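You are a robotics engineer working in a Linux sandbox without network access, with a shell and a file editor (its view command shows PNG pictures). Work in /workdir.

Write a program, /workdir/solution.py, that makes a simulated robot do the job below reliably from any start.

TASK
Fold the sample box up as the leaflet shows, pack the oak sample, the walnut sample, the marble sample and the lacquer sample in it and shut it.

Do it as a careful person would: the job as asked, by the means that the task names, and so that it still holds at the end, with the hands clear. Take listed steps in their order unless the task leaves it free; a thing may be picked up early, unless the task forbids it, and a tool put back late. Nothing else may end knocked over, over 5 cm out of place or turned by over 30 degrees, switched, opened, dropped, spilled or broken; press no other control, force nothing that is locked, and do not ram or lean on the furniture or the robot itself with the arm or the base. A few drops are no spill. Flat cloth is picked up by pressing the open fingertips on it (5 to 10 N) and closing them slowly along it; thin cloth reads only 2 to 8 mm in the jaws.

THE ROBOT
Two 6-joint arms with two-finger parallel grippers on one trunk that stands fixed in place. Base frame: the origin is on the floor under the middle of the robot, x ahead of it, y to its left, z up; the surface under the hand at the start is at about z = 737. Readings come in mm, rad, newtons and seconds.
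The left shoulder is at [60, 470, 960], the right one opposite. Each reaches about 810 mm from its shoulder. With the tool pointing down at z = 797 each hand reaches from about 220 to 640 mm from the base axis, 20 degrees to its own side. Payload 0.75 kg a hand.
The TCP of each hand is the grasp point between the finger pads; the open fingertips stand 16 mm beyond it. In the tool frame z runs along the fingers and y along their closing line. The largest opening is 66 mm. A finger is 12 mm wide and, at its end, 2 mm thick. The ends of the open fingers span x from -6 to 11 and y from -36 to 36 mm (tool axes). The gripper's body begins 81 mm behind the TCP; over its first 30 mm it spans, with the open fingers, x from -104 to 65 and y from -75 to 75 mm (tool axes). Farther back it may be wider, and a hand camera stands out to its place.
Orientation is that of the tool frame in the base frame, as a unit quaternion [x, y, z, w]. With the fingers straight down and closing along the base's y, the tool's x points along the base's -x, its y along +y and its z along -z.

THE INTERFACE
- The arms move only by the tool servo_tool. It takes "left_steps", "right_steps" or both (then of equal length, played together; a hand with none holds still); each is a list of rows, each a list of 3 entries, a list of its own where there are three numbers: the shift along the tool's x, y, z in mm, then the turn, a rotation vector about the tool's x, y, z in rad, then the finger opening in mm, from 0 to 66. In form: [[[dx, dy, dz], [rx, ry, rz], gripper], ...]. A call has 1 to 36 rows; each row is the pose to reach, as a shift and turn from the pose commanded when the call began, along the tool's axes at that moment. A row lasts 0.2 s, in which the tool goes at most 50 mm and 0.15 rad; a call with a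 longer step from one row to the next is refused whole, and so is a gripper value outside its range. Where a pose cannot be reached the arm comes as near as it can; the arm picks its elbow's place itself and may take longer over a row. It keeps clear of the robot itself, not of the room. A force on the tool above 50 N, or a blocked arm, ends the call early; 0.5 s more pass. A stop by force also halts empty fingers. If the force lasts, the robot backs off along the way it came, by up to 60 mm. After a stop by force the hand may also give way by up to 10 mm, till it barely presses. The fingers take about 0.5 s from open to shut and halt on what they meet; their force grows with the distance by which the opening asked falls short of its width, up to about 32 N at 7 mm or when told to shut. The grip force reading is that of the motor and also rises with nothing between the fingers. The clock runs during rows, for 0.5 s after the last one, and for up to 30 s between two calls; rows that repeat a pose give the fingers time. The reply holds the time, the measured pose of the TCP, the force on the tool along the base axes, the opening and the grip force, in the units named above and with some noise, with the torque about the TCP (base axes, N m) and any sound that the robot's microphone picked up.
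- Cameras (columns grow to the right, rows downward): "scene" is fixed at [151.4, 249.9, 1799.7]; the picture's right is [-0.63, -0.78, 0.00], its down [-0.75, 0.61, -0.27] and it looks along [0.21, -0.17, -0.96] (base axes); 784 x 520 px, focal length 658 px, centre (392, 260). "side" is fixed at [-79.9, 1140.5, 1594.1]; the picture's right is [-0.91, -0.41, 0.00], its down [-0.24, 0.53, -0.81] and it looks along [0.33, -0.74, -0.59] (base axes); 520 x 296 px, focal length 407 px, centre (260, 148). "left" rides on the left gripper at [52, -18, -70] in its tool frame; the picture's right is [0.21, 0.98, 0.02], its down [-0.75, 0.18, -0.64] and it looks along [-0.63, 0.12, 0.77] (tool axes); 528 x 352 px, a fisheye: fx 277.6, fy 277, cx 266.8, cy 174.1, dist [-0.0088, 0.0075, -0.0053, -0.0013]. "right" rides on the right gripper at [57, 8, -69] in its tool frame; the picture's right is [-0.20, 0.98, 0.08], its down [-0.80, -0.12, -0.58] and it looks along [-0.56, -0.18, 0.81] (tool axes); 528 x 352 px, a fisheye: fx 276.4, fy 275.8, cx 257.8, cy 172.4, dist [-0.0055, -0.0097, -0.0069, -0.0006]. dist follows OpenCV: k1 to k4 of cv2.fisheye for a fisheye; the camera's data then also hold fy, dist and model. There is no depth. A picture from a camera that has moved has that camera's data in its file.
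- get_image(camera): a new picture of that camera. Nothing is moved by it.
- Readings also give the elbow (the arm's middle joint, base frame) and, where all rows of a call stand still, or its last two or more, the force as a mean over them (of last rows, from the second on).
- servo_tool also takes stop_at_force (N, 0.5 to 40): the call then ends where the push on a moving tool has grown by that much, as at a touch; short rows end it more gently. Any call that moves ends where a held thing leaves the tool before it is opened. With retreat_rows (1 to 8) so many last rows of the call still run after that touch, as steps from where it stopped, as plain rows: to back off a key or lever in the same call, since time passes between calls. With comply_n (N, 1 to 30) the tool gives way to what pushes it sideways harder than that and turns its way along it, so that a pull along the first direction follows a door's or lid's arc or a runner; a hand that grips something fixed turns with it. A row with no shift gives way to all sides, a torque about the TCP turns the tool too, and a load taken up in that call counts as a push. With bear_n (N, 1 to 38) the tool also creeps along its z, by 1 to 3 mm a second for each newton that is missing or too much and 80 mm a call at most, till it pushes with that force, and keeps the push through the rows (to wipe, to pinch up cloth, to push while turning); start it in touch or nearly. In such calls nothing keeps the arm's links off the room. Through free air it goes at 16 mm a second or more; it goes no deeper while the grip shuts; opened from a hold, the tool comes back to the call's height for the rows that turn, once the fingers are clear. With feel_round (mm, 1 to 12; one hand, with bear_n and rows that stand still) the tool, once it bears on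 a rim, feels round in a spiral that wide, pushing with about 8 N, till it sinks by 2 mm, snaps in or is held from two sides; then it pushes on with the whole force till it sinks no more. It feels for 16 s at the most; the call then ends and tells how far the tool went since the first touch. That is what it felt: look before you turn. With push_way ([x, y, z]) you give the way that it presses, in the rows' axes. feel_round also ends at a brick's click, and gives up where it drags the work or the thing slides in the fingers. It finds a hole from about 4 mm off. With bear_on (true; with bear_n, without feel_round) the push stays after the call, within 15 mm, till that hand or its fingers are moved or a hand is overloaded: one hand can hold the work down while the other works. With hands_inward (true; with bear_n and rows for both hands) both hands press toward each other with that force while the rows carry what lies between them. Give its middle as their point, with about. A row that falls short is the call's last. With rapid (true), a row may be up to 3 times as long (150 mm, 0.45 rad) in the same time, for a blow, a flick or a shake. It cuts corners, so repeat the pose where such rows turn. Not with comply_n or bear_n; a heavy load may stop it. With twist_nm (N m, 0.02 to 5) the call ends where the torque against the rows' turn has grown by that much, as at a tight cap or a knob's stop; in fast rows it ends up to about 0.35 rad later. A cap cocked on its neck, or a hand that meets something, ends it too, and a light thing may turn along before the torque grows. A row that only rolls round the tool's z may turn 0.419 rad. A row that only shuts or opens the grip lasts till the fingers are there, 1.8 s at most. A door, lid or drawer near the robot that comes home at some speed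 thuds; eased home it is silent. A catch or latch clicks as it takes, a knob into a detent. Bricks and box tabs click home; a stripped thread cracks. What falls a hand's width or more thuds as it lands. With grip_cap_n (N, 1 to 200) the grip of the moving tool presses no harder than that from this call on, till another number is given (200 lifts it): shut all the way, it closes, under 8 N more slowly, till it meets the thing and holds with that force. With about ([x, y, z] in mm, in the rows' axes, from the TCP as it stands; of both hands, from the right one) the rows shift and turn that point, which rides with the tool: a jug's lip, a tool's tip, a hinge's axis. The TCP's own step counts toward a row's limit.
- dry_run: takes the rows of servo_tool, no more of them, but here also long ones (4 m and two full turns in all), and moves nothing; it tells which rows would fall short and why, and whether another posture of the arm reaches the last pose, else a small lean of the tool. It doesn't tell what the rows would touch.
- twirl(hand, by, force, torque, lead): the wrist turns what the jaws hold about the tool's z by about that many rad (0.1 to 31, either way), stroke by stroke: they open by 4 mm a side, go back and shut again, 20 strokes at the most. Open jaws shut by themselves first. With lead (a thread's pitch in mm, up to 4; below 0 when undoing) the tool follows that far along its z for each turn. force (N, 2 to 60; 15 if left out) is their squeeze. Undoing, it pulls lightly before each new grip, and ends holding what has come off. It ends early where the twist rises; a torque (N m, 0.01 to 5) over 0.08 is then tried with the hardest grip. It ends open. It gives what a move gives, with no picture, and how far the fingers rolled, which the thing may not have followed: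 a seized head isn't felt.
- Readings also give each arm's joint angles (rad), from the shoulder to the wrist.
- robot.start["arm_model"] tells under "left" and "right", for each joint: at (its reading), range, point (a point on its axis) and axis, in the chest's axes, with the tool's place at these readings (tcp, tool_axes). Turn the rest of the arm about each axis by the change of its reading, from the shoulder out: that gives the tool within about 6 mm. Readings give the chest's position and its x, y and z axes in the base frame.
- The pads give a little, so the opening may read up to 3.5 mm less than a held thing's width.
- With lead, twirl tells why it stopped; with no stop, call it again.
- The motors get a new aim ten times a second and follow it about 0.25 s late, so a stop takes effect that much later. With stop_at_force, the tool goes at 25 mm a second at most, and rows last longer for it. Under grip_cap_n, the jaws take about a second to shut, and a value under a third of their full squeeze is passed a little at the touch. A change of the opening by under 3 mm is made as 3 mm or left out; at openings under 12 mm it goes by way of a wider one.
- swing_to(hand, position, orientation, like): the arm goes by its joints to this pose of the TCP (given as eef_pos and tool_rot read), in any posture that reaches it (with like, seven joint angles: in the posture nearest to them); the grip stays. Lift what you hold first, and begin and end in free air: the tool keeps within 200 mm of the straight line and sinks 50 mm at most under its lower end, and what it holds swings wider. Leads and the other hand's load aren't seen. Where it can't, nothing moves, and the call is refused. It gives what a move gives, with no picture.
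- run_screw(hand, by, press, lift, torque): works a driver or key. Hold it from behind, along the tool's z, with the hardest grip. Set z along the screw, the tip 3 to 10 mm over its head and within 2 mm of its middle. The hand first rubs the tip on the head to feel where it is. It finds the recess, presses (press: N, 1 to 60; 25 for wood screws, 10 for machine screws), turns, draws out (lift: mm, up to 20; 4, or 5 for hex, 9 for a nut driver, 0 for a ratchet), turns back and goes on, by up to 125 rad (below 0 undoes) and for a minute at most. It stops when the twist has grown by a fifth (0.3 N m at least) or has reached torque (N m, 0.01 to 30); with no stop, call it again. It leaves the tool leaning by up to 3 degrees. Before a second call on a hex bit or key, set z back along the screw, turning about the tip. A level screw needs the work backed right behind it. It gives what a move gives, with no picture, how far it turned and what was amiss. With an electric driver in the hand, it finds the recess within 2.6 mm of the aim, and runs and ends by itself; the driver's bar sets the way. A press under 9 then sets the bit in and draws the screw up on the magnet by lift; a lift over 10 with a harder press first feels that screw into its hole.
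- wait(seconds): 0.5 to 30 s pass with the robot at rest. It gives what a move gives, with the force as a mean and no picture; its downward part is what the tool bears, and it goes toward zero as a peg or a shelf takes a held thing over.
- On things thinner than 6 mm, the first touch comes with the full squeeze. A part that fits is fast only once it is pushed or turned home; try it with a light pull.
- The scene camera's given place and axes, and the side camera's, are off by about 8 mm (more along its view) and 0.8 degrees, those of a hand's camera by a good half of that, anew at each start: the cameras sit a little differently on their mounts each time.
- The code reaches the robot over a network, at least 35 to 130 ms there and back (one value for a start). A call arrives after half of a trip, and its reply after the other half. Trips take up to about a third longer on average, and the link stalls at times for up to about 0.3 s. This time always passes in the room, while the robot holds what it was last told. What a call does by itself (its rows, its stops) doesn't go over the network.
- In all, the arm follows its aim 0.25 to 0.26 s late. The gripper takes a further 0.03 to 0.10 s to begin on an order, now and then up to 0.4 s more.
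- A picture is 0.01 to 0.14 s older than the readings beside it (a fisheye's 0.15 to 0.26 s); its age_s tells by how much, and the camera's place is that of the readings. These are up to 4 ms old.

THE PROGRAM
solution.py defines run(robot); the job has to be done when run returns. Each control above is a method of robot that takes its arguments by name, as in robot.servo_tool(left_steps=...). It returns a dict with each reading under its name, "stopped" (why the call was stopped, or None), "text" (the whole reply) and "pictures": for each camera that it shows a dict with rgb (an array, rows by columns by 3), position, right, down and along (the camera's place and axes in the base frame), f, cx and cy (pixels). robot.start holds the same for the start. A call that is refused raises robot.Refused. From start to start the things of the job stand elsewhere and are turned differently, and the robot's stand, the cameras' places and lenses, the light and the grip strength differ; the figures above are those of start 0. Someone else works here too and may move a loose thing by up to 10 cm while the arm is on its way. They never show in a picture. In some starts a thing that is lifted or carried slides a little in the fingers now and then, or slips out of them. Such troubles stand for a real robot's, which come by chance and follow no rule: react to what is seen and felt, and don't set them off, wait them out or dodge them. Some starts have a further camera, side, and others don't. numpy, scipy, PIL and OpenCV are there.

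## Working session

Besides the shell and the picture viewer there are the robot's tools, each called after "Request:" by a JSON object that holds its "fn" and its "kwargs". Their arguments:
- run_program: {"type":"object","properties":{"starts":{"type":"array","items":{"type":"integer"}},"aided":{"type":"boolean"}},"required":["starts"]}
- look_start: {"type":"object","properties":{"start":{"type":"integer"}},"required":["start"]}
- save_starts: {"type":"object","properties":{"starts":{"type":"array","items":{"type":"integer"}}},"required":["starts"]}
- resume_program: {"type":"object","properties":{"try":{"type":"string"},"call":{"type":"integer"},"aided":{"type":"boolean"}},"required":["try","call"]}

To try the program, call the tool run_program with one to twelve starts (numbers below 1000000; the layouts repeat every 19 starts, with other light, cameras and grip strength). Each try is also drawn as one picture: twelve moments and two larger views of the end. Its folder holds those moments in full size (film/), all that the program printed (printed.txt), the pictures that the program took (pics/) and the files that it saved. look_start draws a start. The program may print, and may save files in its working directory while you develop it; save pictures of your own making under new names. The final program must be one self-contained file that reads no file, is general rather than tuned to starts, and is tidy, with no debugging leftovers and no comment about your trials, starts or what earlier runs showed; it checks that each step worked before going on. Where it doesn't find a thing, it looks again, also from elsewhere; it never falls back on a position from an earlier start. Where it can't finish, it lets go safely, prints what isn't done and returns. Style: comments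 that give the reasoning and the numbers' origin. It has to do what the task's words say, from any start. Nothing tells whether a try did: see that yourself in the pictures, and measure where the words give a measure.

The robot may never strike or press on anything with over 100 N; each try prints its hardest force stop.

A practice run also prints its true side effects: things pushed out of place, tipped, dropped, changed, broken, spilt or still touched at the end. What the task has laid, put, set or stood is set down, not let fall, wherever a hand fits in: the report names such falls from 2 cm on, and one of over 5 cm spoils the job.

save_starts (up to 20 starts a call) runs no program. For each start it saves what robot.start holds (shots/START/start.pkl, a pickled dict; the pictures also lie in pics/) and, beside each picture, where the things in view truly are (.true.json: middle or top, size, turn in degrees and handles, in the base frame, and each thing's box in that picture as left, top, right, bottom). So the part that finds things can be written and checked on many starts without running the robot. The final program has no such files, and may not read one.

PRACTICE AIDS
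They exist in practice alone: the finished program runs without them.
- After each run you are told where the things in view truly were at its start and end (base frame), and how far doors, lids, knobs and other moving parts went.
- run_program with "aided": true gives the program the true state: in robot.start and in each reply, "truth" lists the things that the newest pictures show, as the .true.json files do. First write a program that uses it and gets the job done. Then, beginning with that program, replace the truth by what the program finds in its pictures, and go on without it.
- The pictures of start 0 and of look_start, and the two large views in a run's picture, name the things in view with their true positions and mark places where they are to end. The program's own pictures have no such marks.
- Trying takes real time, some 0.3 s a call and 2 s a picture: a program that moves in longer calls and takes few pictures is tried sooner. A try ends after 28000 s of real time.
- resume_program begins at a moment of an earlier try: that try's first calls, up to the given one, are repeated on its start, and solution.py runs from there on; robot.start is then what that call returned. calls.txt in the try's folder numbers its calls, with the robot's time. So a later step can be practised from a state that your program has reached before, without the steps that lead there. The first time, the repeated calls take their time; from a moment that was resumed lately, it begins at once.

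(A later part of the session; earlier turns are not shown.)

```bash
cd /workdir && cat dev/lib2.py
```

```text
import time, pickle
import numpy as np, cv2
from scipy.spatial.transform import Rotation as Rot
np.set_printoptions(suppress=True,linewidth=200,precision=3)
rad=np.radians
def unit(v):
    v=np.asarray(v,float); return v/np.linalg.norm(v)
def rotv(v): return Rot.from_rotvec(v).as_matrix()
def rvec(R): return Rot.from_matrix(R).as_rotvec()
def _r(i,a):
    c,s=np.cos(a),np.sin(a); R=np.eye(3); j,k=(i+1)%3,(i+2)%3; R[j,j]=R[k,k]=c; R[k,j]=s; R[j,k]=-s; return R
def Rx(a): return _r(0,rad(a))
def Ry(a): return _r(1,rad(a))
def Rz(a): return _r(2,rad(a))
def cs(a): return np.cos(rad(a)),np.sin(rad(a))
def frame(z,y):
    z=unit(z); y=np.asarray(y,float); y=unit(y-z*(y@z)); return np.column_stack([np.cross(y,z),y,z])
DOWN=frame([0,0,-1],[0,1,0])
J6=[0,1,3,4,5,6]
TIP=np.array([0,0,16.])
L1,L2,L3,BEND=305.85,300.,199.7,0.19595
FL=frame([1,0,0],[0,1,0])
RNG=np.array([[-3.054,3.054],[-1.815,1.2217],[0.035,3.107],[-3.054,3.054],[-1.8326,2.199],[-3.054,3.054]])
KP=np.array([200,300,400,75,100,30.])
class Arm:
    def __init__(s,start,h):
        s.h=h; sg=-1 if h=='left' else 1; s.sg=np.array([sg,1,1,sg,1,sg]); s.sh=np.array([60,-470*sg,959.8])
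        s.off=np.zeros(6); s.shift=np.zeros(3)
        if start is None: return
        s.read(start); s.side=np.zeros(6); s.trim=np.zeros(6)
        s.qd=s.q.copy(); s.qc=s.q+s.lead(s.q,s.side); s.goal=(s.p,s.R); s.grip=min(66,max(0,s.width))
    def calib(s,off,shift):
        s.qd=s.qd-s.off+off; s.q=s.q-s.off+off; s.off=np.array(off); s.shift=np.array(shift); s.goal=s.fk(s.qd); s.p,s.R=s.fk(s.q)
    def read(s,r):
        p=np.array(r[s.h+'_eef_pos'],float); q=np.array(r[s.h+'_joint angles'])[J6]
        s.q=s.ik(p+s.shift,s.fk0(q)[1],q)+s.off; s.p,s.R=s.fk(s.q)
        s.width=r[s.h+'_width']; s.F=np.array(r.get(s.h+'_mean force',r[s.h+'_force']))
    def chain(s,q):
        a=q*s.sg; Z=_r(2,a[0]); F=Z@_r(1,a[1]+a[2]-np.pi/2); G=F@_r(0,a[3]); R=G@_r(1,a[4])@_r(0,a[5])@FL
        el=s.sh+Z@_r(1,a[1]+BEND)[:,2]*L1; w=el+F[:,0]*L2
        return el,w,R,np.array([Z[:,2],Z[:,1],Z[:,1],F[:,0],G[:,1],R[:,2]])*s.sg[:,None]
    def fk0(s,q):
        el,w,R,_=s.chain(q); return w+R[:,2]*L3,R
    def fk(s,q):
        p,R=s.fk0(q); return p+s.shift,R
    def ik(s,p,R,q):
        w=p-s.shift-R[:,2]*L3-s.sh; r=np.hypot(w[0],w[1]); d=min(np.linalg.norm(w),L1+L2-1e-3)
        up=np.arctan2(r,w[2])-np.arccos((L1**2+d*d-L2**2)/(2*L1*d)); bend=np.pi-np.arccos((L1**2+L2**2-d*d)/(2*L1*L2))
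        a0=np.arctan2(w[1],w[0]); M=(_r(2,a0)@_r(1,up+bend-np.pi/2)).T@R@FL.T; best=[]
        for k in(1,-1):
            c=np.array([a0,up-BEND,bend+BEND,np.arctan2(k*M[1,0],-k*M[2,0]),k*np.arccos(np.clip(M[0,0],-1,1)),np.arctan2(k*M[0,1],k*M[0,2])])*s.sg
            best.append(q+(c-q+np.pi)%(2*np.pi)-np.pi)
        return min(best,key=lambda c:abs(c-q).sum())
    def grav(s,q):
        el,w,R,A=s.chain(q); P=np.array([s.sh,s.sh,el,w,w,w]); g=np.zeros(6)
        for m,c,n in [(0.8,0.3*s.sh+0.7*el,1),(0.85,0.3*el+0.7*w,2),(0.9,w+R[:,2]*90,4)]:
            d=c-P; g[:n+1]+=((A[:,1]*d[:,0]-A[:,0]*d[:,1])*9.81*m/1000)[:n+1]
        return g
    force=np.zeros(3); sync=False
    def tau(s,q,F):
        el,w,R,A=s.chain(q); return np.cross(A,w+R[:,2]*(L3+16)-np.array([s.sh,s.sh,el,w,w,w]))@F/1000
    def lead(s,q,side):
        g=s.grav(q)
        return g*[0,-.0028,-.0018,-.0135,-.0026,0]+side*(np.array([.0022,.0077,.0072,.0005,.003,.0007])+abs(g)*[0,.0015,0,0,0,0])
CAL={(411,119):dict(left=([-0.0008,0.0025,-0.0068,-0.0029,0.0247,0.005],[1.18,-1.6,-0.64]),right=([0.0205,0.0019,0.001,-0.0555,-0.0136,0.0261],[0,0.76,-0.3])),
     (481,190):dict(left=([0.0023,0.004,-0.0054,-0.0093,0.0307,-0.0308],[4.4,-1.26,-0.75]),right=([0.0064,0.0103,-0.0122,-0.0187,0.0157,0.0005],[1.5,0.44,0.06]))}
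class Stop(Exception): pass
def run(robot):
    try: main(Bot(robot,STATE))
    except Stop: pass
class Bot:
    n=0
    def __init__(s,robot,state=None):
        s.r=robot; s.last=robot.start; s.f=open('log.txt','w'); s.states={}
        s.A={h:Arm(robot.start,h) for h in('left','right')}
        if state:
            for h in s.A: s.A[h].__dict__.update(state[h])
            s.BR,s.Bp,s.n=state['box']
        else:
            s.setbox()
            for h,c in CAL.get(tuple(s.Bp[:2].astype(int)),{}).items(): s.A[h].calib(*c)
    def save(s):
        import copy
        s.states[s.n]=copy.deepcopy(dict(box=(s.BR,s.Bp,s.n),**{h:a.__dict__ for h,a in s.A.items()})); pickle.dump(s.states,open('states.pkl','wb'))
    def T(s): return {t['name'].replace('sample box ',''):t for t in s.last.get('truth',[])}
    def setbox(s):
        T=s.T(); b=T['sample box']; s.BR=Rz(b['yaw']); s.Bp=np.array(b['centre'][:2]+[b['foot_top_z'][0] if not hasattr(s,'Bp') else s.Bp[2]])
    def W(s,p,R,g=None,off=(0,0,0)):
        "box-frame pose of the finger tip (plus off in tool axes) -> TCP waypoint"
        R=s.BR@R; return (s.Bp+s.BR@np.array(p,float)-R@(TIP+off),R,g)
    def tip(s,h,off=(0,0,0)):
        a=s.A[h]; return s.BR.T@(a.p+a.R@(TIP+off)-s.Bp)
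    def log(s,*a): print(*a,file=s.f,flush=True)
    def ang(s):
        ab=lambda n:''.join(w[0] for w in n.split()).upper()
        return {ab(n):t['now'] for n,t in s.T().items() if 'now' in t}
    def state(s,tag,h=None,off=(0,0,0)):
        b=s.T().get('sample box'); f=lambda v,n=0:','.join(f'{x:.{n}f}' for x in v)
        ang=' '.join(f"{n}={v:.0f}" for n,v in sorted(s.ang().items()) if abs(v)>0.5)
        hs=' '.join(f"{k[0]}[{f(s.tip(k,off),1)}] F[{f(s.BR.T@s.A[k].F)}] w{s.A[k].width:.0f}" for k in ([h] if h else s.A))
        s.log(tag,f'#{s.n}',hs,'box',f(s.BR.T@(np.array(b['centre'])-s.Bp)),f"y{b['yaw']:.0f} t{b['tilt']}",ang)
    def pic(s,*cams):
        for c in cams: s.last=r=s.r.get_image(camera=c); s.n+=1
        s.save(); return r['pictures'][c]
    def wait(s,t):
        s.last=s.r.wait(seconds=t); s.n+=1
        for a in s.A.values(): a.read(s.last)
        s.save()
    def resync(s,h):
        a=s.A[h]
        if a.sync: return
        e=a.p-a.goal[0]; a.trim[:]=0; a.qc=a.qd-a.off+a.lead(a.qd,a.side); p,R=a.fk0(a.qc)
        s.last=dict(s.last,**s.r.swing_to(hand=h,position=p.tolist(),orientation=Rot.from_matrix(R).as_quat().tolist(),like=np.insert(a.qc,2,0).tolist())); s.n+=1
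        a.read(s.last); a.sync=True; s.log('sync',h,e,a.p-a.goal[0]); s.save()
    def interp(s,a,wps,step,astep):
        p,R=a.goal; g=a.grip; out=[]
        for w in wps:
            p1=p if w[0] is None else np.array(w[0],float); R1=R if w[1] is None else w[1]; g1=g if len(w)<3 or w[2] is None else w[2]
            rv=rvec(R.T@R1); n=max(1,int(np.ceil(max(np.linalg.norm(p1-p)/step,np.linalg.norm(rv)/astep))))
            for i in range(1,n+1): out.append((p+(p1-p)*i/n,R@rotv(rv*i/n),g1))
            p,R,g=p1,R1,g1
        return out
    def margin(s,h,wps,q=None):
        "worst joint-limit margin, least |q5| along the waypoints (from the first one on)"
        a=s.A[h]; best=None
        for seed in([q] if q is not None else [np.array([.8,.8,1,0,1,0]),np.array([.8,.8,1,0,-1,0])]):
            q_=a.ik(wps[0][0],wps[0][1],seed); m=9; s5=9; g=a.goal; a.goal=wps[0][:2]
            rows=s.interp(a,wps,10,.05); a.goal=g; q0=q_
            for p,R,_ in rows:
                q_=a.ik(p,R,q_); m=min(m,(q_-RNG[:,0]).min(),(RNG[:,1]-q_).min(),9 if np.linalg.norm(a.fk(q_)[0]-p)<.5 else -1); s5=min(s5,abs(q_[4]))
            if best is None or m>best[0]: best=(round(m,2),round(s5,2),q0)
        return best
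    def go(s,left=None,right=None,step=25,astep=0.10,hold=0,free=True,fix=0,**kw):
        P={h:s.interp(s.A[h],w,step,astep) for h,w in(('left',left),('right',right)) if w}
        n=max(len(v) for v in P.values())+hold; C={}
        for h,v in P.items():
            v+=[v[-1]]*(n-len(v)); a=s.A[h]; fr=free and not a.force.any(); ref=a.q.copy() if fr else a.qd.copy(); C[h]=[(a.qc,a.grip)]
            for p,R,g in v:
                a.qd=a.ik(p,R,a.qd); d=a.qd-ref; m=abs(d)>0.0015
                a.side[m]=np.sign(d[m]); ref[m]=a.qd[m]; qq=a.qd-a.off
                if (qq<RNG[:,0]+.03).any() or (qq>RNG[:,1]-.03).any() or np.linalg.norm(a.fk(a.qd)[0]-p)>1: s.log('UNREACHABLE',h,p,qq); raise Stop
                C[h].append((qq+a.lead(a.qd,a.side)+a.trim+a.tau(a.qd,a.force)/KP,g))
            a.goal=(p,R); a.grip=g
        todo=[{h:c[i] for h,c in C.items()} for i in range(1,n+1)]
        while todo:
            rows=[]; prev={h:s.A[h].qc for h in P}
            for t in todo:
                k=1
                for h in P:
                    (p0,R0),(p1,R1)=s.A[h].fk0(prev[h]),s.A[h].fk0(t[h][0])
                    k=max(k,np.linalg.norm(p1-p0)/(42 if free else 12),np.linalg.norm(rvec(R0.T@R1))/.13,abs(t[h][0]-prev[h]).max()/.16)
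                k=int(np.ceil(k-1e-3))
                rows+=[{h:(prev[h]+(t[h][0]-prev[h])*j/k,t[h][1]) for h in P} for j in range(1,k+1)]; prev={h:t[h][0] for h in P}
            args={}
            for h in P:
                a=s.A[h]; p0,R0=a.fk0(a.qc); args[h+'_steps']=[]
                for t in rows[:36]:
                    a.qc,g=t[h]; p,R=a.fk0(a.qc); args[h+'_steps'].append([(R0.T@(p-p0)).tolist(),rvec(R0.T@R).tolist(),float(g)])
            s.last=s.r.servo_tool(**args,**kw); s.n+=1; todo=rows[36:]
            for a in s.A.values(): a.read(s.last)
            for l in s.last['text'].split('\n'):
                if not l.startswith(('t:','left_','right_','chest','left joints','right joints')): s.log('!!',s.n,l)
            if 'held thing left' in s.last['text']:
                import re
                todo=rows[int(re.search(r'in row (\d+)',s.last['text']).group(1))-1:] if 'in row' in s.last['text'] else rows[-1:]
                for h in P: a=s.A[h]; a.qc=a.q-a.off+a.lead(a.q,0*a.side); a.sync=False
            elif s.last['stopped'] or 'out of reach' in s.last['text']: raise Stop
        for h in P:
            a=s.A[h]
            if free and not a.force.any(): a.trim+=np.clip(a.qd-a.q,-.01,.01)*0.7
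        s.save()
        for k in range(fix):
            bad={h:[(None,None)] for h in P if np.linalg.norm(s.A[h].p-s.A[h].goal[0])>1.2}
            if not bad: break
            s.go(**bad)
        return True
STATE=None
```

```bash
cd /workdir && cat dev/plan.py
```

```text
import itertools
def grip_R(az,lean=0,tilt=0,flip=1):
    "az: bearing of the working finger from the tool axis; tilt>0 leans the hand away from that finger; lean about the closing line"
    return Rz(az)@Ry(-tilt)@Rx(-lean)@frame([0,0,-1],[flip,0,0])
def finger(b,p,az,lean=0,tilt=0,flip=1,w=66,g=None,which=1):
    "waypoint that puts the lowest corner of the working (which=1) or other (-1) fingertip at p"
    R=grip_R(az,lean,tilt,flip)
    return b.W(p,R,w if g is None else g,np.array([-6*np.sign(np.round(R[2,0],2)),which*flip*w/2,0]))
def balls(a,q,w):
    el,wr,R,_=a.chain(q)
    S=[(0,s*(w/2+y),h,r) for s in(1,-1) for y,h,r in((2,5,6),(5,20,12),(10,45,19),(12,75,26))]
    S+=[(0,y,107,27) for y in(-54,-20,20,54)]+[(0,0,145,40),(0,0,185,40),(0,0,216,40),(58,0,97,25),(-55,0,135,33),(-80,0,135,33)]
    S=np.array(S,float); P=wr+np.c_[S[:,:2],L3+16-S[:,2]]@R.T
    return np.r_[P,wr+np.outer(np.linspace(.17,1,6),el-wr)]+a.shift,np.r_[S[:,3],[40]*6]
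def sweep(b,h,wps):
    "joint margin score (mm-like), balls along the path"
    a=b.A[h]; q=a.qd; m=99; B=[]
    for i,(p,R,g) in enumerate(wps):
        if i==0:
            q=a.ik(p,R,np.array([.8,.8,1,0,.3,0]))
            if abs(q[3])>1.9: q=a.ik(p,R,q*[1,1,1,0,-1,1]-np.sign(q[5])*np.array([0,0,0,0,0,np.pi]))
            q0=q
        q1=a.ik(p,R,q); jump=abs(q1-q)[3]; q=q1
        if np.linalg.norm(a.fk(q)[0]-p)>.5: return -99,None,q0
        m=min(m,200*(min((q-RNG[:,0]).min(),(RNG[:,1]-q).min())-.05),200*(abs(q[4])-.15),40*(1.2-jump))
        P,r=balls(a,q,g); B.append((P,r))
        m=min(m,(np.hypot(np.maximum(P[:,0]-192,0),np.maximum(abs(P[:,2]-803)-30,0))-r).min()+10)
    return m,(np.concatenate([x[0] for x in B]),np.concatenate([x[1] for x in B])),q0
def gap(A,B):
    return (np.linalg.norm(A[0][:,None]-B[0][None],axis=2)-A[1][:,None]-B[1][None]).min()
def best(b,h,make,options,other=None,cap=25,cost=lambda *o:0):
    out=[]
    for o in options:
        m,B,q=sweep(b,h,make(*o))
        if B is not None and other is not None and m>-20: m=min(m,gap(B,other))
        out.append((min(m,cap)-cost(*o)-0.5*abs(q-b.A[h].qd)[3:].sum(),m,o,q))
    sc,m,o,q=max(out,key=lambda x:x[0]); b.log('plan',h,o,'margin',round(m,1),q)
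    return o,q
def now(b,h): a=b.A[h]; return balls(a,a.q,a.width)
OTHER=dict(left='right',right='left')
def within(a,p,R):
    "p, drawn toward the shoulder if the wrist would be out of reach"
    w=p-R[:,2]*L3-a.sh; r=np.hypot(*w[:2]); top=np.sqrt(592**2-w[2]**2)-max(w[2],0)*.2
    return p-np.r_[w[:2],0]*max(0,1-top/r)
def travel(b,h,wp,q,z=110,fix=0):
    "up, across by the joints, down"
    a=b.A[h]; zt=b.Bp[2]+z
    up=lambda p,R:within(a,np.array([p[0],p[1],max(p[2],zt)]),R)
    if not a.sync and hasattr(b.r,'Refused'): b.go(**{h:[(up(*a.goal),None)]}); b.resync(h)
    qa=a.ik(up(*a.goal),a.goal[1],a.qd); qb=a.ik(up(*wp[:2]),wp[1],q); n=int(abs(qb-qa).max()/.1)+1
    mid=[]
    for i in range(1,n+1):
        p,R=a.fk(qa+(qb-qa)*i/n); mid.append((up(p,R),R,wp[2]))
    b.go(**{h:[(up(*a.goal),None)]+mid+[wp]},astep=.13,step=30,fix=fix)
def hold(b,h,p,az=0,F=14,leans=(0,15,25,35,42,-15,-25,-35,-42),want=0,w=66,flips=(1,-1)):
    a=b.A[h]
    mk=lambda lean,flip,z=2:[finger(b,[p[0],p[1],z],az,lean,0,flip,w,which=0)]
    o,q=best(b,h,mk,list(itertools.product(leans,flips)),now(b,OTHER[h]),cost=lambda l,f:abs(l-want)*.3)
    travel(b,h,mk(*o,10)[0],q,fix=1)
    a.force=np.array([0,0,-F]); b.go(**{h:mk(*o)},free=False); b.state('hold',h)
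def release(b,h,z=30):
    a=b.A[h]; a.force=np.zeros(3); b.go(**{h:[(a.goal[0]+[0,0,z],None)]},free=False,step=10)
def lift(b,h,c,az,L,leans=(0,),T=42,d=8):
    a=b.A[h]; u=Rz(az)[:,0]; v=Rz(az)[:,1]; c=np.array([c[0],c[1],0.]); b.setbox()
    def mk(lean,flip): return [finger(b,c-u*14+[0,0,3],az,lean,t,flip,w,which=-1) for t,w in((0,66),(-3,66),(0,50),(15,50),(28,50),(T,50))]
    o,q=best(b,h,mk,list(itertools.product(leans,(1,-1))),now(b,OTHER[h]),cost=lambda l,f:abs(l)*.2)
    P=lambda r,z,t,w,g=None,k=-1:finger(b,c+u*r+[0,0,z],az,o[0],t,o[1],w,g,k)
    go=lambda *w,**k:b.go(**{h:list(w)},**k)
    off=lambda k=-1:np.array([0,k*o[1]*a.width/2,0]); st=lambda t,k=-1:b.state(t,h,off(k))
    w0=min(66,L+d+7)
    travel(b,h,P(-d,8,-2.9,w0),q)
    for k in range(3):
        b.setbox(); go(P(-d,8,-2.9,w0),fix=2)
        a.force=np.array([0,0,-16]); go(P(-d,2,-2.9,w0),free=False,hold=1)
        go(P(-d,2,-2.9,L+d,0),free=False,hold=6,grip_cap_n=10); st(f'shut d{d:.0f}'); w=a.width
        go(*[P(-d,2,t,w-t/8,0) for t in (10,20,28,T)],free=False,astep=.1); b.wait(6); st('tilt'); w=a.width
        a.force=np.zeros(3); r=(b.tip(h,off())-c)@u
        go(P(r,4,T,w,66),P(r-3,8,T-12,66,66),P(r-5,8,10,66,66),free=False,hold=1); st('open')
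        if w>L-12: break
    b.setbox(); go(P(-8,40,10,66))
def arc(b,h,c,az,L,over,along=(0,),rest=19,Fend=6,pause=0):
    a=b.A[h]; u=Rz(az)[:,0]; v=Rz(az)[:,1]; c=np.array([c[0],c[1],0.]); b.setbox()
    go=lambda *w,**k:b.go(**{h:list(w)},**k)
    E=lambda t,R,n=1.5:(R*cs(t)[0]+n*cs(t)[1],1.5+R*cs(t)[1]-n*cs(t)[0])
    c0=11; ts=[t for t in(92,100,115,130,140,150) if t<over]+[over]
    path=[(L+4,6,-8)]+[(E(t,L)[0]-2.5-c0*.14,E(t,L)[1]-c0,-8) for t in(19,35,50,65,80)]+[E(t,L-c0)+(0,) for t in ts]
    mk=lambda s,lean,flip:[finger(b,c+u*r+v*s+[0,0,z],az,lean,t,flip,60) for r,z,t in path]
    o,q=best(b,h,mk,list(itertools.product(along,(0,10,20,30,-10,-20,-30),(1,-1))),now(b,OTHER[h]),cost=lambda s,l,f:abs(l)*.1+along.index(s))
    st=lambda t:b.state(t,h,np.array([0,o[2]*30,0]))
    w=mk(*o); travel(b,h,w[0],q,fix=2,z=70); st('ready')
    a.force=b.BR@(-2*u); go(*w[1:6],free=False,step=5); st('80')
    for x,t in zip(w[6:],ts):
        F=np.interp(t,[130,150,160],[5,Fend*.7,Fend]); a.force=b.BR@(-F*cs(t)[1]*u*.8+[0,0,F*cs(t)[0]]); go(x,free=False,step=5); st(f'to {t}')
    b.wait(15)
    a.force=np.zeros(3)
    go(*w[-2:5:-1],(w[6][0]+b.BR@(u*18)+[0,0,2],None),(w[6][0]+b.BR@(u*18)+[0,0,30],None),step=8,free=False); st('back')
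def post_R(ldir,lean,roll): return Rz(ldir)@Ry(lean)@Rz(-ldir)@Rz(roll)@DOWN
def ear(b,h,sx,sy,sig,over=155,r=35):
    a=b.A[h]; b.setbox(); S=Ry(sx*(90-sig)); H=np.array([91.5*sx,83*sy,1.5])
    d=b.BR.T@(a.sh-b.Bp)-H; home=np.degrees(np.arctan2(d[1],d[0]))
    def P(phi,z,o,n=11):
        co,si=cs(phi); R=post_R(*o)
        return b.W(H+S@[sx*(-r*si+n*co),sy*(r*co+n*si),z],R,0,np.array([0,0,-14]))
    mk=lambda *o:[P(p,46,o) for p in(-60,-15,30,70,110,over)]
    o,q=best(b,h,mk,list(itertools.product((home,90*np.sign(home)),(0,10,20,30),(0,45,90,-45,-90))),now(b,OTHER[h]),cost=lambda d,l,r:l*.3)
    travel(b,h,P(-70,46,o),q,z=90,fix=1)
    b.go(**{h:[P(p,46,o) for p in np.linspace(-50,over,13)]},free=False,step=7); b.state('ear',h)
    b.go(**{h:[P(p,46,o) for p in(130,100,70,50)]+[P(50,85,o)]},step=12); b.state('free',h)
def strip(f,t,s,n=1.5):
    "point s along the inner wall, n off it, for front wall angle f and top angle t: (outward, up)"
    e=lambda a:np.array(cs(a)); return np.array([0,1.5])+48.1*e(f)+6.9*e(f+np.interp(t,[0,28,108,180],[0,14,95,90]))+s*e(f+t)+n*e(f+t-90)
def front_up(b,h):
    a=b.A[h]; b.setbox()
    path=[(107,4)]+[strip(f,t,46.5)-[2+9*.2,9] for f,t in((0,12),(7,20),(15,28),(30,42),(45,50))]+[strip(f,t,36) for f,t in((60,50),(75,45),(85,40),(90,45))]
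    mk=lambda lean,tilt,flip:[finger(b,[0,-86.5-r,z],-90,lean,tilt,flip) for r,z in path]
    o,q=best(b,h,mk,list(itertools.product((0,10,-10),(-12,-20),(1,-1))),now(b,OTHER[h]),cost=lambda l,t,f:abs(l)*.2-t*.1)
    w=mk(*o); travel(b,h,w[0],q,fix=2); off=np.array([0,o[2]*33,0])
    for i in range(1,len(w),3): b.go(**{h:w[i:i+3]},free=False,step=6); b.state('to %.0f,%.0f'%(-86.5-path[i+2][0],path[i+2][1]),h,off)
    b.go(**{h:w[:4:-1]+[finger(b,[0,-160,80],-90,*o),finger(b,[0,-160,115],-90,*o)]},step=12); b.state('back',h,off)
def roll(b,h,tilt=-15):
    a=b.A[h]; b.setbox()
    path=[(75,70,50)]+[tuple(strip(f,t,32,n))+(50,) for f,t,n in((45,20,7),(58,35,7),(72,50,4),(85,70,3),(90,90,1.5))]
    for t in(105,120,135,150,165): r,z=strip(90,t,30); path.append((r,z,(2-r)/cs(tilt)[0]))
    P=lambda r,z,w,o,g=None,t=tilt:finger(b,[0,-86.5-r,z],-90,o[0],t,o[1],w,g,-1)
    mk=lambda *o:[P(*p,o) for p in path]
    o,q=best(b,h,mk,list(itertools.product((0,10,-10),(1,-1))),now(b,OTHER[h]),cost=lambda l,f:abs(l)*.2)
    w=mk(*o); travel(b,h,w[0],q,fix=1,z=125); off=lambda:np.array([0,-o[1]*a.width/2,0])
    for i,(x,p) in enumerate(zip(w[1:],path[1:])):
        if i>=5: x=P(*p,o,None,tilt*(9-i)/5)
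        b.go(**{h:[x]},free=False,step=5,grip_cap_n=200); b.state('to %.0f,%.0f,%.0f'%(-86.5-p[0],p[1],p[2]),h,off())
        if i in(4,6): b.pic('left')
    b.go(**{h:[P(-8.4,22,10,o,0,0)]},free=False,step=5,hold=3); b.state('pinch',h,off())
    b.go(**{h:[P(-8.4,22,10,o,40,0)]},free=False,step=5,hold=3); b.state('open',h,off())
    b.go(**{h:[P(-8.4,90,10,o,40,0)]}); b.state('up',h,off()); b.pic('left')
def front_lift(b,h,tilt=-20):
    a=b.A[h]; b.setbox()
    path=[(108,8),(107,-1),(96,-1)]+[strip(f,t,46.5,0)-[5,1] for f,t in((5,5),(12,15),(20,25),(25,30))]
    mk=lambda lean,flip:[finger(b,[0,-86.5-r,z],-90,lean,tilt,flip,40) for r,z in path]
    o,q=best(b,h,mk,list(itertools.product((0,10,-10),(1,-1))),now(b,OTHER[h]),cost=lambda l,f:abs(l)*.5)
    w=mk(*o); travel(b,h,w[0],q,fix=2); st=lambda t:b.state(t,h,np.array([0,o[1]*20,0]))
    a.force=np.array([0,0,-6.]); b.go(**{h:w[1:2]},free=False); st('down')
    a.force=b.BR@np.array([0,5,-5.]); b.go(**{h:w[2:3]},free=False,step=4); st('edge')
    a.force=b.BR@np.array([0,2,0.]); b.go(**{h:w[3:]},free=False,step=8); st('up')
    a.force=np.zeros(3); b.go(**{h:[finger(b,[0,-200,60],-90,o[0],tilt,o[1],40)]}); st('back')
def drag(b,h,p,d,turn=0,want=0):
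    b.setbox(); hold(b,h,p,F=10,want=want); a=b.A[h]
    b.go(**{h:[(a.goal[0]+np.array(d),Rz(turn)@a.goal[1])]},free=False,step=6); release(b,h,70); b.state('dragged',h); b.setbox()
def pick(b,h,name):
    t=b.T()[name+' sample']; c=b.BR.T@(np.array(t['centre'])-b.Bp); az=t['yaw']-np.degrees(np.arctan2(b.BR[1,0],b.BR[0,0]))
    mk=lambda lean,flip,z=4,g=66:[finger(b,[c[0],c[1],z],az,lean,0,flip,g,which=0)]
    o,q=best(b,h,mk,list(itertools.product((0,15,-15,30,-30),(1,-1))),now(b,OTHER[h]),cost=lambda l,f:abs(l)*.3)
    travel(b,h,mk(*o,26)[0],q,fix=1); b.go(**{h:mk(*o)}); b.go(**{h:mk(*o,4,0)},hold=4,grip_cap_n=200); b.state('picked',h); b.go(**{h:mk(*o,40,0)})
def ear(b,h,sx,sy,sig,over=140,r=35,phi0=0):
    a=b.A[h]; b.setbox(); H=np.array([91.5*sx,83*sy,1.5])
    d=b.BR.T@(a.sh-b.Bp)-H; home=np.degrees(np.arctan2(d[1],d[0]))
    def P(phi,s,o,g=9,ahead=18,z=46):
        co,si=cs(phi); R=Rz(home)@Ry(o[0])@Rz(-home)@Rz(sx*sy*(phi+ahead))@frame([0,0,-1],[o[1],0,0])
        return b.W(H+Ry(sx*(90-s))@[-sx*r*si,sy*r*co,46]+[0,0,z-46],R,g,np.array([0,0,-13]))
    mk=lambda *o:[P(p,sig,o) for p in np.linspace(phi0-18,over,6)]
    o,q=best(b,h,mk,list(itertools.product((0,8,15,22,30),(1,-1))),now(b,OTHER[h]),cost=lambda l,f:l*.7,cap=15)
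    go=lambda *w,**k:b.go(**{h:list(w)},**k)
    travel(b,h,P(phi0,sig,o,36,0),q,z=90,fix=1)
    go(P(phi0,sig,o,9,0),hold=4,grip_cap_n=200); b.state('in',h)
    if phi0<20: go(P(-3,sig-7,o,9,0),P(0,sig-7,o),P(25,sig-7,o),free=False,step=5); b.state('start',h)
    go(*[P(p,sig,o) for p in np.linspace(max(40,phi0),over,7)],free=False,step=7); b.state('ear',h)
    b.wait(12)
    go(*[P(p,sig,o,9,18*(p>90)) for p in(125,110,95,90)],P(90,sig,o,25,0),P(90,sig,o,25,0),P(90,sig,o,25,0,85),step=8); b.state('free',h)
def front_lift(b,h,tilt=-20):
    a=b.A[h]; b.setbox()
    path=[(108,8),(106,-1),(92,0),(92,6)]+[strip(f,t,46.5,0)-[7,1] for f,t in((5,5),(12,15),(20,25),(25,30))]
    mk=lambda lean,flip:[finger(b,[0,-86.5-r,z],-90,lean,tilt,flip,40) for r,z in path]
    o,q=best(b,h,mk,list(itertools.product((0,10,-10),(1,-1))),now(b,OTHER[h]),cost=lambda l,f:abs(l)*.5)
    w=mk(*o); travel(b,h,w[0],q,fix=2); st=lambda t:b.state(t,h,np.array([0,o[1]*a.width/2,0]))
    a.force=np.array([0,0,-6.]); b.go(**{h:w[1:2]},free=False); st('down')
    a.force=b.BR@np.array([0,5,-2.]); b.go(**{h:w[2:3]},free=False,step=4); st('edge')
    a.force=b.BR@np.array([0,4,0.]); b.go(**{h:w[3:5]},free=False,step=4); st('up')
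    a.force=b.BR@np.array([0,2,0.]); b.go(**{h:w[5:]},free=False,step=8); st('up')
    a.force=np.zeros(3); b.go(**{h:[finger(b,[0,-200,60],-90,o[0],tilt,o[1],40)]}); st('back')
def roll(b,h,S=37):
    a=b.A[h]; b.setbox()
    def chord(t):
        r,z=strip(92,t,S)+[1,3]; d=np.array([1.5-r,z-16]); return r,z,np.hypot(*d),-np.degrees(np.arctan2(d[1],d[0]))
    path=[(80,62,62,-36)]+[tuple(strip(f,t,S,n))+(62,-36) for f,t,n in((45,20,3),(58,25,3),(75,30,3),(90,45,3),(92,70,3),(92,95,3))]+[chord(t) for t in(105,120,135,150,165,180)]
    P=lambda r,z,w,t,o,g=None:finger(b,[0,-86.5-r,z],-90,o[0],t,o[1],w,g,-1)
    mk=lambda *o:[P(*p,o) for p in path]
    o,q=best(b,h,mk,list(itertools.product((0,10,-10),(1,-1))),now(b,OTHER[h]),cost=lambda l,f:abs(l)*.6)
    w=mk(*o); travel(b,h,w[0],q,fix=1,z=125); off=lambda:np.array([0,-o[1]*a.width/2,0])
    for i,(x,p) in enumerate(zip(w[1:],path[1:])):
        if i==4: a.force=b.BR@[0,2,-6]
        if i==8: k=OTHER[h]; release(b,k,20); b.go(**{k:[b.W([0,100,75],b.BR.T@b.A[k].goal[1]),b.W([0,200,110],b.BR.T@b.A[k].goal[1])]})
        b.go(**{h:[x]},free=False,step=5,grip_cap_n=200); b.state('to %.0f,%.0f,%.0f,%.0f'%(-86.5-p[0],*p[1:]),h,off())
    b.go(**{h:[P(*p,o,0)]},free=False,step=5,hold=3); b.state('pinch',h,off())
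def rock(b,h):
    a=b.A[h]; b.setbox(); p0,R0=a.p.copy(),a.R.copy(); c=b.Bp+b.BR@[0,-88,49]; a.force=np.array([0,0,-12.])
    for t in(6,12,18,24,12,0):
        S=b.BR@Rx(-t)@b.BR.T; b.go(**{h:[(c+S@(p0-c),S@R0,0)]},free=False,astep=.05,hold=1); b.state(f'rock {t}',h)
    a.force=np.zeros(3); b.go(**{h:[(None,None,40)]},free=False,hold=3); b.state('open',h); release(b,h,70); b.state('free',h)
def press_top(b,h):
    a=b.A[h]; k=OTHER[h]; release(b,h,75); b.setbox()
    mk=lambda x,lean,flip,z=54:[finger(b,[x,-79,z],0,lean,0,flip,14,which=0)]
    o,q=best(b,h,mk,list(itertools.product((50,65,-50,-65),(20,28,35,42),(1,-1))),now(b,k),cost=lambda x,l,f:l*.3+abs(x)*.2)
    travel(b,h,mk(*o,64)[0],q,fix=1,z=85); b.state('above',h)
    b.go(**{k:[(None,None,11)]},free=False,hold=3); b.state('loose',k)
    for F in(8,16,24,32):
        a.force=np.array([0,0,-F]); b.go(**{h:mk(*o)},free=False,hold=2); b.state(f'press{F}',h)
    release(b,h,20); b.A[k].force=np.zeros(3); b.go(**{k:[(None,None,40)]},free=False,hold=3); release(b,k,70); b.state('free',k)
def lidpt(t,s,n,bw=None):
    "point s along the lid and n inside it, at lid angle t"
    e=lambda a:np.array(cs(a)); bw=min(90,.9*t) if bw is None else bw
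    return np.r_[0,np.array([86.5,1.5])+48*e(bw)+s*e(t)+n*e(t+90)]
def hold_top(b,h,F=12):
    a=b.A[h]; b.setbox()
    mk=lambda lean,flip,z=51:[finger(b,[0,-84,z],0,lean,0,flip,66,which=0)]
    o,q=best(b,h,mk,list(itertools.product((-35,-42,-50),(1,-1))),now(b,OTHER[h]),cost=lambda l,f:abs(l+42)*.2)
    travel(b,h,mk(*o,60)[0],q,fix=2); a.force=np.array([0,0,-F]); b.go(**{h:mk(*o)},free=False); b.state('hold',h)
def lid_up(b,h):
    a=b.A[h]; b.setbox(); go=lambda *w,**k:b.go(**{h:list(w)},**k)
    G=lambda t,o,g,up=0:finger(b,lidpt(t,162,12)+[0,0,up],90,o[0],t*.7+2,o[1],g,which=0)
    A=lambda t,o,out=0,up=0:finger(b,lidpt(t,163,-1.5)+[0,out-2,up-16],90,o[0],-10,o[1])
    mk=lambda *o:[G(0,o,30),G(20,o,30),G(40,o,30)]+[A(t,o) for t in(20,40,60,80,100)]
    o,q=best(b,h,mk,list(itertools.product((0,),(1,-1))),now(b,OTHER[h]))
    travel(b,h,G(0,o,30,35),q,fix=1); go(G(0,o,30)); go(G(0,o,0),hold=3,grip_cap_n=200); b.state('grip',h)
    go(*[G(t,o,0) for t in(10,20,30,40)],free=False,step=10); b.state('up',h); b.wait(8)
    go(G(30,o,0),G(24,o,0),free=False,step=10); go(G(24,o,66),hold=3); b.state('open',h)
    go(A(24,o,10,25),A(24,o,10))
    for t in(40,60,80,100): go(A(t-10,o),A(t,o),free=False,step=10); b.state(f'to {t}',h)
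    b.wait(12); go(A(90,o),A(75,o),A(55,o,3),A(55,o,3,60)); b.state('free',h)
def lid_shut(b,h):
    a=b.A[h]; b.setbox(); go=lambda *w,**k:b.go(**{h:list(w)},**k)
    A=lambda t,o,bw=None,n=-1.5:finger(b,lidpt(t,135,n,bw),0,np.interp(t,[40,150],[o[0],o[1]]),0,o[2],66,which=0)
    mk=lambda *o:[A(t,o) for t in range(15,181,15)]
    o,q=best(b,h,mk,list(itertools.product((60,),(30,38,45),(1,-1))),cost=lambda a,b,f:b*.1-a*.1)
    w=A(16,o); travel(b,h,(w[0]+b.BR@[0,50,10],)+w[1:],q,z=230); go(w); b.state("under",h)
    go(*[A(t,o) for t in range(20,151,10)],free=False,step=12); b.state('over',h); b.wait(12)
    go(*[A(t,o) for t in range(140,69,-10)],step=15); b.state('stands',h)
def lid_in(b,h):
    a=b.A[h]; k=OTHER[h]; b.setbox(); go=lambda *w,**k:b.go(**{h:list(w)},**k)
    A=lambda t,o,bw=90,w=52:finger(b,lidpt(t,50,-1.5,bw),-90,o[0],min(50,196-t),o[1],w)
    mk=lambda *o:[A(t,o) for t in range(90,181,15)]
    o,q=best(b,h,mk,list(itertools.product((0,),(1,-1))))
    travel(b,h,A(75,o,40,60),q,z=130); go(A(90,o,54,60),A(110,o,75,60),A(130,o,90,60),A(146,o),free=False,step=8); b.state('146',h)
    release(b,k,6)
    T=lambda y,z=56:finger(b,[0,y,z],0,-25,0,1,66,which=0)
    b.go(**{k:[T(-130)]},fix=2); go(A(158,o),free=False,step=4); b.state('158'); b.pic('scene')
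    for y in(-105,-95,-87): b.go(**{k:[T(y)]},free=False,step=4); b.state(f'tuck {y}')
    for t in(163,168,173): go(A(t,o),free=False,step=4); b.state(f'down {t}')
    a.force=np.array([0,0,-5.]); go(A(173,o),free=False); b.state('push'); b.pic('scene')
def lid_up(b,h):
    a=b.A[h]; b.setbox(); go=lambda *w,**k:b.go(**{h:list(w)},**k)
    def G(t,o,g,up=0): return b.W(lidpt(t,95,25,.8*t)+[87*o[0],0,up],grip_R(0,10-t*.5,0,o[1]),g,np.array([0,0,-10]))
    mk=lambda *o:[G(t,o,30) for t in(0,20,40,60)]
    o,q=best(b,h,mk,list(itertools.product((-1,1),(1,-1))),now(b,OTHER[h]))
    travel(b,h,G(0,o,30,35),q,fix=1); go(G(0,o,30)); go(G(0,o,0),hold=5,grip_cap_n=15); b.state('grip',h)
    go(*[G(t,o,0) for t in(10,20,30)],free=False,step=10); b.state('up',h)
    go(*[G(t,o,0) for t in(40,50,60)],free=False,step=10); b.state('up',h); b.wait(10)
    go(G(50,o,0),G(40,o,0),G(34,o,0),free=False,step=10); go(G(34,o,30),hold=3); go(G(34,o,30,70)); b.state('open',h)
def lid_in(b,h):
    a=b.A[h]; k=OTHER[h]; b.setbox(); go=lambda *w,**k:b.go(**{h:list(w)},**k)
    A=lambda t:finger(b,lidpt(t,135,-1.5,90),0,38,0,-1,66,which=0)
    T=lambda tilt,flip,up=0,back=0:finger(b,np.array([0,-75,52+up])+back*np.array([0,-cs(tilt)[1],cs(tilt)[0]]),90,0,tilt,flip,0,which=0)
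    go(A(140),free=False); release(b,k,6); b.go(**{k:[(b.A[k].goal[0]+b.BR@[0,-80,10],None)]})
    o,q=best(b,k,lambda f:[T(t,f) for t in(58,46,34)],[(1,),(-1,)],now(b,h)); f=o[0]
    travel(b,k,T(58,f,4,70),q,z=80); b.setbox(); b.go(**{k:[T(58,f,5)]},fix=2); b.A[k].force=np.array([0,0,-8.]); b.go(**{k:[T(58,f)]},free=False); b.state('horn')
    go(A(159),free=False,step=5); b.state('159')
    for t in(50,42,34): b.go(**{k:[T(t,f)]},free=False,astep=.05); b.state(f'tilt {t}')
    for t in(164,168,172): go(A(t),free=False,step=4); b.state(f'down {t}')
    a.force=np.array([0,0,-3.]); go(A(172),free=False); b.state('push'); b.pic('scene')
    b.A[k].force=np.zeros(3); b.go(**{k:[T(50,f,2,2),T(58,f,4,50)]},free=False,step=4); b.state('out')
    for F in(3,8): a.force=np.array([0,0,-F]); go(A(181),free=False,step=4,hold=2); b.state(f'press{F}',h)
    b.wait(15); release(b,h,60); b.state('free',h); b.wait(30); b.wait(30); b.state('later',h); b.pic('right','left','scene')
```

```bash
cd /workdir && cat dev/vis0.py dev/cam.py tmp/cal3.py dev/off.py dev/build.py dev/sheet.py dev/last.sh; cat tmp/top.py; nproc; free -g; python3 -c "import cv2,scipy,numpy;print(cv2.__version__,scipy.__version__,numpy.__version__)"
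```

```text
from scipy.optimize import least_squares
from scipy import ndimage as ndi
HALF=[(0,-188.5),(32,-188.5),(35,-191),(65,-191),(68,-188.5),(86.5,-188.5),(86.5,-135),None,(93.5,-135),(93.5,-142),(126,-142),(137.5,-123),(137.5,-84),None,(139.5,-83),(139.5,83),None,(137.5,84),(137.5,120),(127,137),(94,137),None,
      (88,140),(97,143),(106,151),(115,162),(127,182),(127,275),(88,288),None,(82,298),(70,336),(0,336)]
def outline(step=4):
    P=[];N=[];I=[]
    for k,(a,b) in enumerate(zip(HALF[:-1],HALF[1:])):
        if a is None or b is None: continue
        a=np.array(a,float);b=np.array(b,float);L=np.linalg.norm(b-a); d=(b-a)/L
        if L<6: continue
        for t in np.linspace(2.5,L-2.5,max(1,int(L/step))):
            for sx in(1,-1): P.append([sx*(a+d*t)[0],(a+d*t)[1],3]);N.append([sx*d[1],-d[0],0]);I.append((k,sx,t/L))
    return np.array(P),np.array(N),np.array(I)
def proj(c,q):
    if c.get('model')=='fisheye':
        r=np.hypot(q[...,0],q[...,1]); th=np.arctan2(r,q[...,2]); k=c['dist']; t2=np.minimum(th,1.3)**2
        d=th*(1+t2*(k[0]+t2*(k[1]+t2*(k[2]+t2*k[3]))))/np.maximum(r,1e-9)
    else: d=1/np.maximum(q[...,2],1e-3)
    return np.stack([c['cx']+c['f']*q[...,0]*d,c['cy']+c.get('fy',c['f'])*q[...,1]*d],-1)
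def campose(c): return np.array(c['position'],float),Rot.from_matrix(np.array([c['right'],c['down'],c['along']]).T).as_matrix()
def fingermask(c,mp,mR,w,m=4):
    H,Wd=c['rgb'].shape[:2]; M=np.zeros((H,Wd),np.uint8)
    hs=np.r_[-m,np.arange(0,100,6)]
    for sg in(1,-1):
        prev=None
        for h in hs:
            x=np.interp(h,[0,55,70,95],[6,22,31,25])+m; t=np.interp(h,[0,45,70,95],[2,20,25,25])+m
            ring=np.array([[sx*x,sg*(w/2+y),16-h] for sx in(1,0,-1) for y in(-m,t/2,t)])
            uv=proj(c,(ring-mp)@mR)
            if prev is not None: cv2.fillConvexPoly(M,cv2.convexHull(np.clip(np.vstack([uv,prev]),-2000,2000).astype(np.int32)),1)
            prev=uv
    yy,xx=np.mgrid[:H,:Wd]; M[np.hypot(xx-c['cx'],yy-c['cy'])>1.0*c['f']]=1
    M[:2]=1;M[-2:]=1;M[:,:2]=1;M[:,-2:]=1
    return M
def samp(im,uv,b=0): return cv2.remap(im,uv[...,0].astype(np.float32),uv[...,1].astype(np.float32),cv2.INTER_LINEAR,borderMode=cv2.BORDER_CONSTANT,borderValue=b)
def edges(c,F,M,p,R,P,N,L):
    uv=proj(c,(P-p)@R); Tn=np.cross([0,0,1],N); t=proj(c,(P+Tn*0.5-p)@R)-uv; t/=np.linalg.norm(t,axis=1)[:,None]+1e-9
    n=np.column_stack([t[:,1],-t[:,0]]); n*=np.sign((n*(proj(c,(P+N*0.5-p)@R)-uv)).sum(1))[:,None]
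    k=np.arange(-L-4,L+4.1,0.5); S=uv[:,None]+n[:,None]*k[None,:,None]
    f=samp(F,S); bad=samp(M.astype(np.float32),S,1)>0
    ch=f[...,0]; lu=f[...,1]
    sc=(ch[:,:-16]-ch[:,16:]); g=(lu[:,6:-10]-lu[:,10:-6]); ok=~(bad[:,:-16]|bad[:,16:])&(sc>0.35)
    s=np.where(ok,g*sc,0); j=s.argmax(1); i=np.arange(len(j)); good=(s[i,j]>3)&(j>0)&(j<s.shape[1]-1)
    j=np.clip(j,1,s.shape[1]-2); a,b,cc=g[i,j-1],g[i,j],g[i,j+1]
    d=k[8:-8][j]+0.5*np.clip(0.5*(a-cc)/np.minimum(a-2*b+cc,-1e-6),-1,1)
    return good,uv+n*d[:,None],n
def feat(c):
    im=cv2.GaussianBlur(c['rgb'].astype(np.float32),(0,0),0.8)
    return np.dstack([np.log((im[...,0]+8)/(im[...,2]+8)),im[...,0]])
def fitcam(c,M,p,R,P,N):
    F=feat(c); x=np.zeros(6); pose=lambda x:(p+x[:3],rotv(x[3:])@R)
    for L in(35,20,10,5,3):
        good,uv,n=edges(c,F,M,*pose(x),P,N,L)
        def res(x):
            q,Q=pose(x); r=((proj(c,(P[good]-q)@Q)-uv[good])*n[good]).sum(1); s=L/6
            return np.r_[np.sign(r)*np.sqrt(np.log1p((r/s)**2)),x[:3]/12,x[3:]/0.1]
        o=least_squares(res,x,x_scale=[1,1,1,.005,.005,.005]); x=o.x
    q,Q=pose(x); r=((proj(c,(P[good]-q)@Q)-uv[good])*n[good]).sum(1)
    return q,Q,dict(good=good,uv=uv,n=n,r=r,H=o.jac.T@o.jac)
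import numpy as np, cv2, json
from PIL import Image
def load(path):
    c=json.load(open(path[:-4]+'.json')); c['rgb']=np.array(Image.open(path).convert('RGB')); return c
def project(c,P):
    R=np.array([c['right'],c['down'],c['along']]); q=(np.asarray(P,float)-np.array(c['position']))@R.T
    if c.get('model')=='fisheye':
        r=np.hypot(q[...,0],q[...,1]); th=np.arctan2(r,q[...,2]); k=c['dist']
        d=th*(1+k[0]*th**2+k[1]*th**4+k[2]*th**6+k[3]*th**8)/np.maximum(r,1e-9)
    else: d=1/q[...,2]
    return np.stack([c['cx']+c['f']*q[...,0]*d,c['cy']+c.get('fy',c['f'])*q[...,1]*d],-1)
exec(open('dev/lib1.py').read()); exec(open('dev/vis0.py').read())
P,N,I=outline(); out=pickle.load(open('tmp/cal.pkl','rb'))
segs=sorted(set(I[:,0].astype(int))); si=np.array([segs.index(k) for k in I[:,0].astype(int)]); ns=len(segs)
sets=[]
for di,(d,(log,st,Bp,BR)) in enumerate(out.items()):
  for h in('left','right'):
    a=Arm(st,h); Ls=[l for l in log if l['h']==h and l['good'].sum()>60 and np.percentile(abs(l['r']),80)<0.7]
    mp=np.mean([l['mp'] for l in Ls],0); mR=Rot.from_matrix([l['mR'] for l in Ls]).mean().as_matrix()
    for l in Ls:
        p,R=campose(l['cam']); tR=R@mR.T; l['q']=a.ik(p-tR@mp,tR,l['q']); l['g']=a.grav(l['q'])
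    sets.append((di,a,Ls,mp,mR,Bp,BR))
def res(x,detail=False):
    G=x[:2*ns+3]; B=x[2*ns+3:2*ns+3+12].reshape(2,6); S=x[2*ns+15:].reshape(4,-1); r=[]
    Pm=P+N*(G[:ns][si]+G[ns:2*ns][si]*(I[:,2]-.5))[:,None]
    for (di,a,Ls,mp,mR,Bp,BR),s in zip(sets,S):
        Pw=Pm@(rotv(B[di,3:])@BR).T+Bp+B[di,:3]
        for l in Ls:
            p,R=a.fk(l['q']+s[:6]+np.r_[0,s[12:16],0]*l['g']+s[16:22]*l['side']); q=p+R@(mp+s[6:9])+s[22:25]; Q=R@rotv(s[9:12])@mR; g=l['good']
            r.append(((proj(l['cam'],(Pw[g]-q)@Q)+G[-2:]-l['uv'][g])*l['n'][g]).sum(1)+G[-3])
    return r if detail else np.concatenate(r)
pri=np.r_[[.7]*ns,[1]*ns,1,1,1,[.5,.5,.5,1e-4,1e-4,.003]*2,([.05]*6+[4]*3+[.01]*3+[.01]*4+[.002]*6+[1]*3)*4]
pri[segs.index(14)]=0.05
x=np.zeros(len(pri))
for it in range(6):
    r=res(x); w=1/np.sqrt(1+(r/max(0.3,2*np.median(abs(r))))**2)
    if it in(0,1,3): J=np.array([(res(x+np.eye(len(x))[i]*pri[i]*1e-3)-r)/1e-3 for i in range(len(x))]).T
    A=np.vstack([J*w[:,None],np.eye(len(x))]); x=x-pri*np.linalg.lstsq(A,np.r_[r*w,x/pri],rcond=None)[0]
r=res(x); print(np.median(abs(r)),np.percentile(abs(r),90))
for i,k in enumerate(segs): print(HALF[k],HALF[k+1],(x[i]-x[ns+i]/2).round(1),(x[i]+x[ns+i]/2).round(1))
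print(x[2*ns:2*ns+3]); print(x[2*ns+3:2*ns+15].reshape(2,6)); np.set_printoptions(precision=4); S=x[2*ns+15:].reshape(4,-1); print(S[:,:12]);print(S[:,12:])
print(np.round([np.median(abs(v)) for v in res(x,True)],1))
import pickle,sys
exec(open('/workdir/dev/lib2.py').read())
class Fake:
    def __init__(s,n):
        import json,glob
        s.start=pickle.load(open(f'/workdir/shots/{n}/start.pkl','rb'))
        T={}
        for f in glob.glob(f'/workdir/shots/{n}/pics/*.true.json'):
            d=json.load(open(f))
            for t in (d if isinstance(d,list) else d['things']): T[t['name']]=t
        s.start['truth']=list(T.values())
def bot(n):
    import os; os.chdir('/workdir/tmp'); return Bot(Fake(n))
exec(open('/workdir/dev/plan.py').read())
def dry(n,src,state=None):
    "kinematic rehearsal without the simulator"
    r=Fake(n)
    import os; os.chdir('/workdir/tmp'); b=Bot(r,state); b.log=print; b.state=lambda *a,**k:None; b.save=lambda:None
    if state:
        t=b.T()['sample box']; t['centre']=list(b.Bp); t['yaw']=np.degrees(np.arctan2(b.BR[1,0],b.BR[0,0]))
    def rd(a,_): a.q=a.qd.copy(); a.p,a.R=a.fk(a.q); a.width=a.grip if a.grip or not a.force.any() else 54
    Arm.read=rd
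    f=lambda **k:dict(r.start,text='t:',stopped=None)
    r.servo_tool=r.wait=r.get_image=f; b.pic=lambda *a:None
    g=dict(globals()); exec(open(src).read(),g); g['main'](b); print('calls',b.n)
if __name__=='__main__' and len(sys.argv)>2:
    dry(int(sys.argv[1]),'/workdir/'+sys.argv[2],pickle.load(open(f'/workdir/runs/{sys.argv[3]}/states.pkl','rb'))[int(sys.argv[4])] if len(sys.argv)>3 else None)
import sys,pickle
src=open('dev/lib2.py').read()+open('dev/plan.py').read()+open(sys.argv[1]).read()
if len(sys.argv)>2:
    st=pickle.load(open(f'runs/{sys.argv[2]}/states.pkl','rb'))[int(sys.argv[3])]
    src+=f'\nSTATE=pickle.loads({pickle.dumps(st)!r})\n'
open('solution.py','w').write(src)
import sys
from PIL import Image, ImageDraw
out=sys.argv[1]; cols=int(sys.argv[2]); w=int(sys.argv[3]); fs=sys.argv[4:]
h=w*2//3
W=Image.new('RGB',(w*cols,h*((len(fs)+cols-1)//cols)))
for k,f in enumerate(fs):
    crop=None
    if '@' in f: f,c=f.split('@'); crop=tuple(map(int,c.split(',')))
    im=Image.open(f).convert('RGB')
    if crop: im=im.crop(crop)
    s=min(w/im.width,h/im.height); im=im.resize((int(im.width*s),int(im.height*s)),Image.LANCZOS)
    ImageDraw.Draw(im).text((3,3),f.split('/')[-1][:-4],fill=(255,255,0))
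    W.paste(im,((k%cols)*w,(k//cols)*h))
W.save(out)
ls -d /workdir/runs/*|tail -1
import sys,json,glob,pickle; sys.path.insert(0,'dev')
from cam import *
S=5.; xs=np.arange(950,-50,-S); ys=np.arange(750,-600,-S); tiles=[]
for n in range(19):
    c=load(f'shots/{n}/pics/000_scene.png') if glob.glob(f'shots/{n}/pics/000_scene.png') else load(glob.glob(f'shots/{n}/pics/*scene.png')[0])
    T={}
    for f in glob.glob(f'shots/{n}/pics/*.true.json'):
        for t in json.load(open(f))['things']: T[t['name']]=t
    X,Y=np.meshgrid(xs,ys,indexing='ij'); uv=project(c,np.dstack([X,Y,X*0+737])).astype(np.float32)
    im=cv2.remap(c['rgb'],uv[...,0],uv[...,1],cv2.INTER_LINEAR)
    px=lambda x,y:(int((750-y)/S),int((950-x)/S))
    cv2.rectangle(im,px(392+140,-40+337),px(392-140,-40-191),(255,0,0),1)
    for sy in(470,-470): cv2.circle(im,px(60,sy),int(590/S),(255,255,0),1)
    b=T['sample box']; cv2.putText(im,f"{n} y{b['yaw']:.0f}",(2,12),0,.45,(255,0,255),1); tiles.append(im)
    l=T.get('leaflet'); print(n,b['centre'][:2],b['yaw'],l and (l['centre'][:2],l['yaw']),[tuple(int(v) for v in T[k+' sample']['centre'][:2]) for k in('oak','walnut','marble','lacquer') if k+' sample' in T])
tiles.append(tiles[0]*0)
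Image.fromarray(np.vstack([np.hstack(tiles[i:i+5]) for i in range(0,20,5)])).save('tmp/s.png')
2
               total        used        free      shared  buff/cache   available
Mem:               3           0           3           0           0           3
Swap:              0           0           0
4.12.0 1.16.1 2.3.5
```

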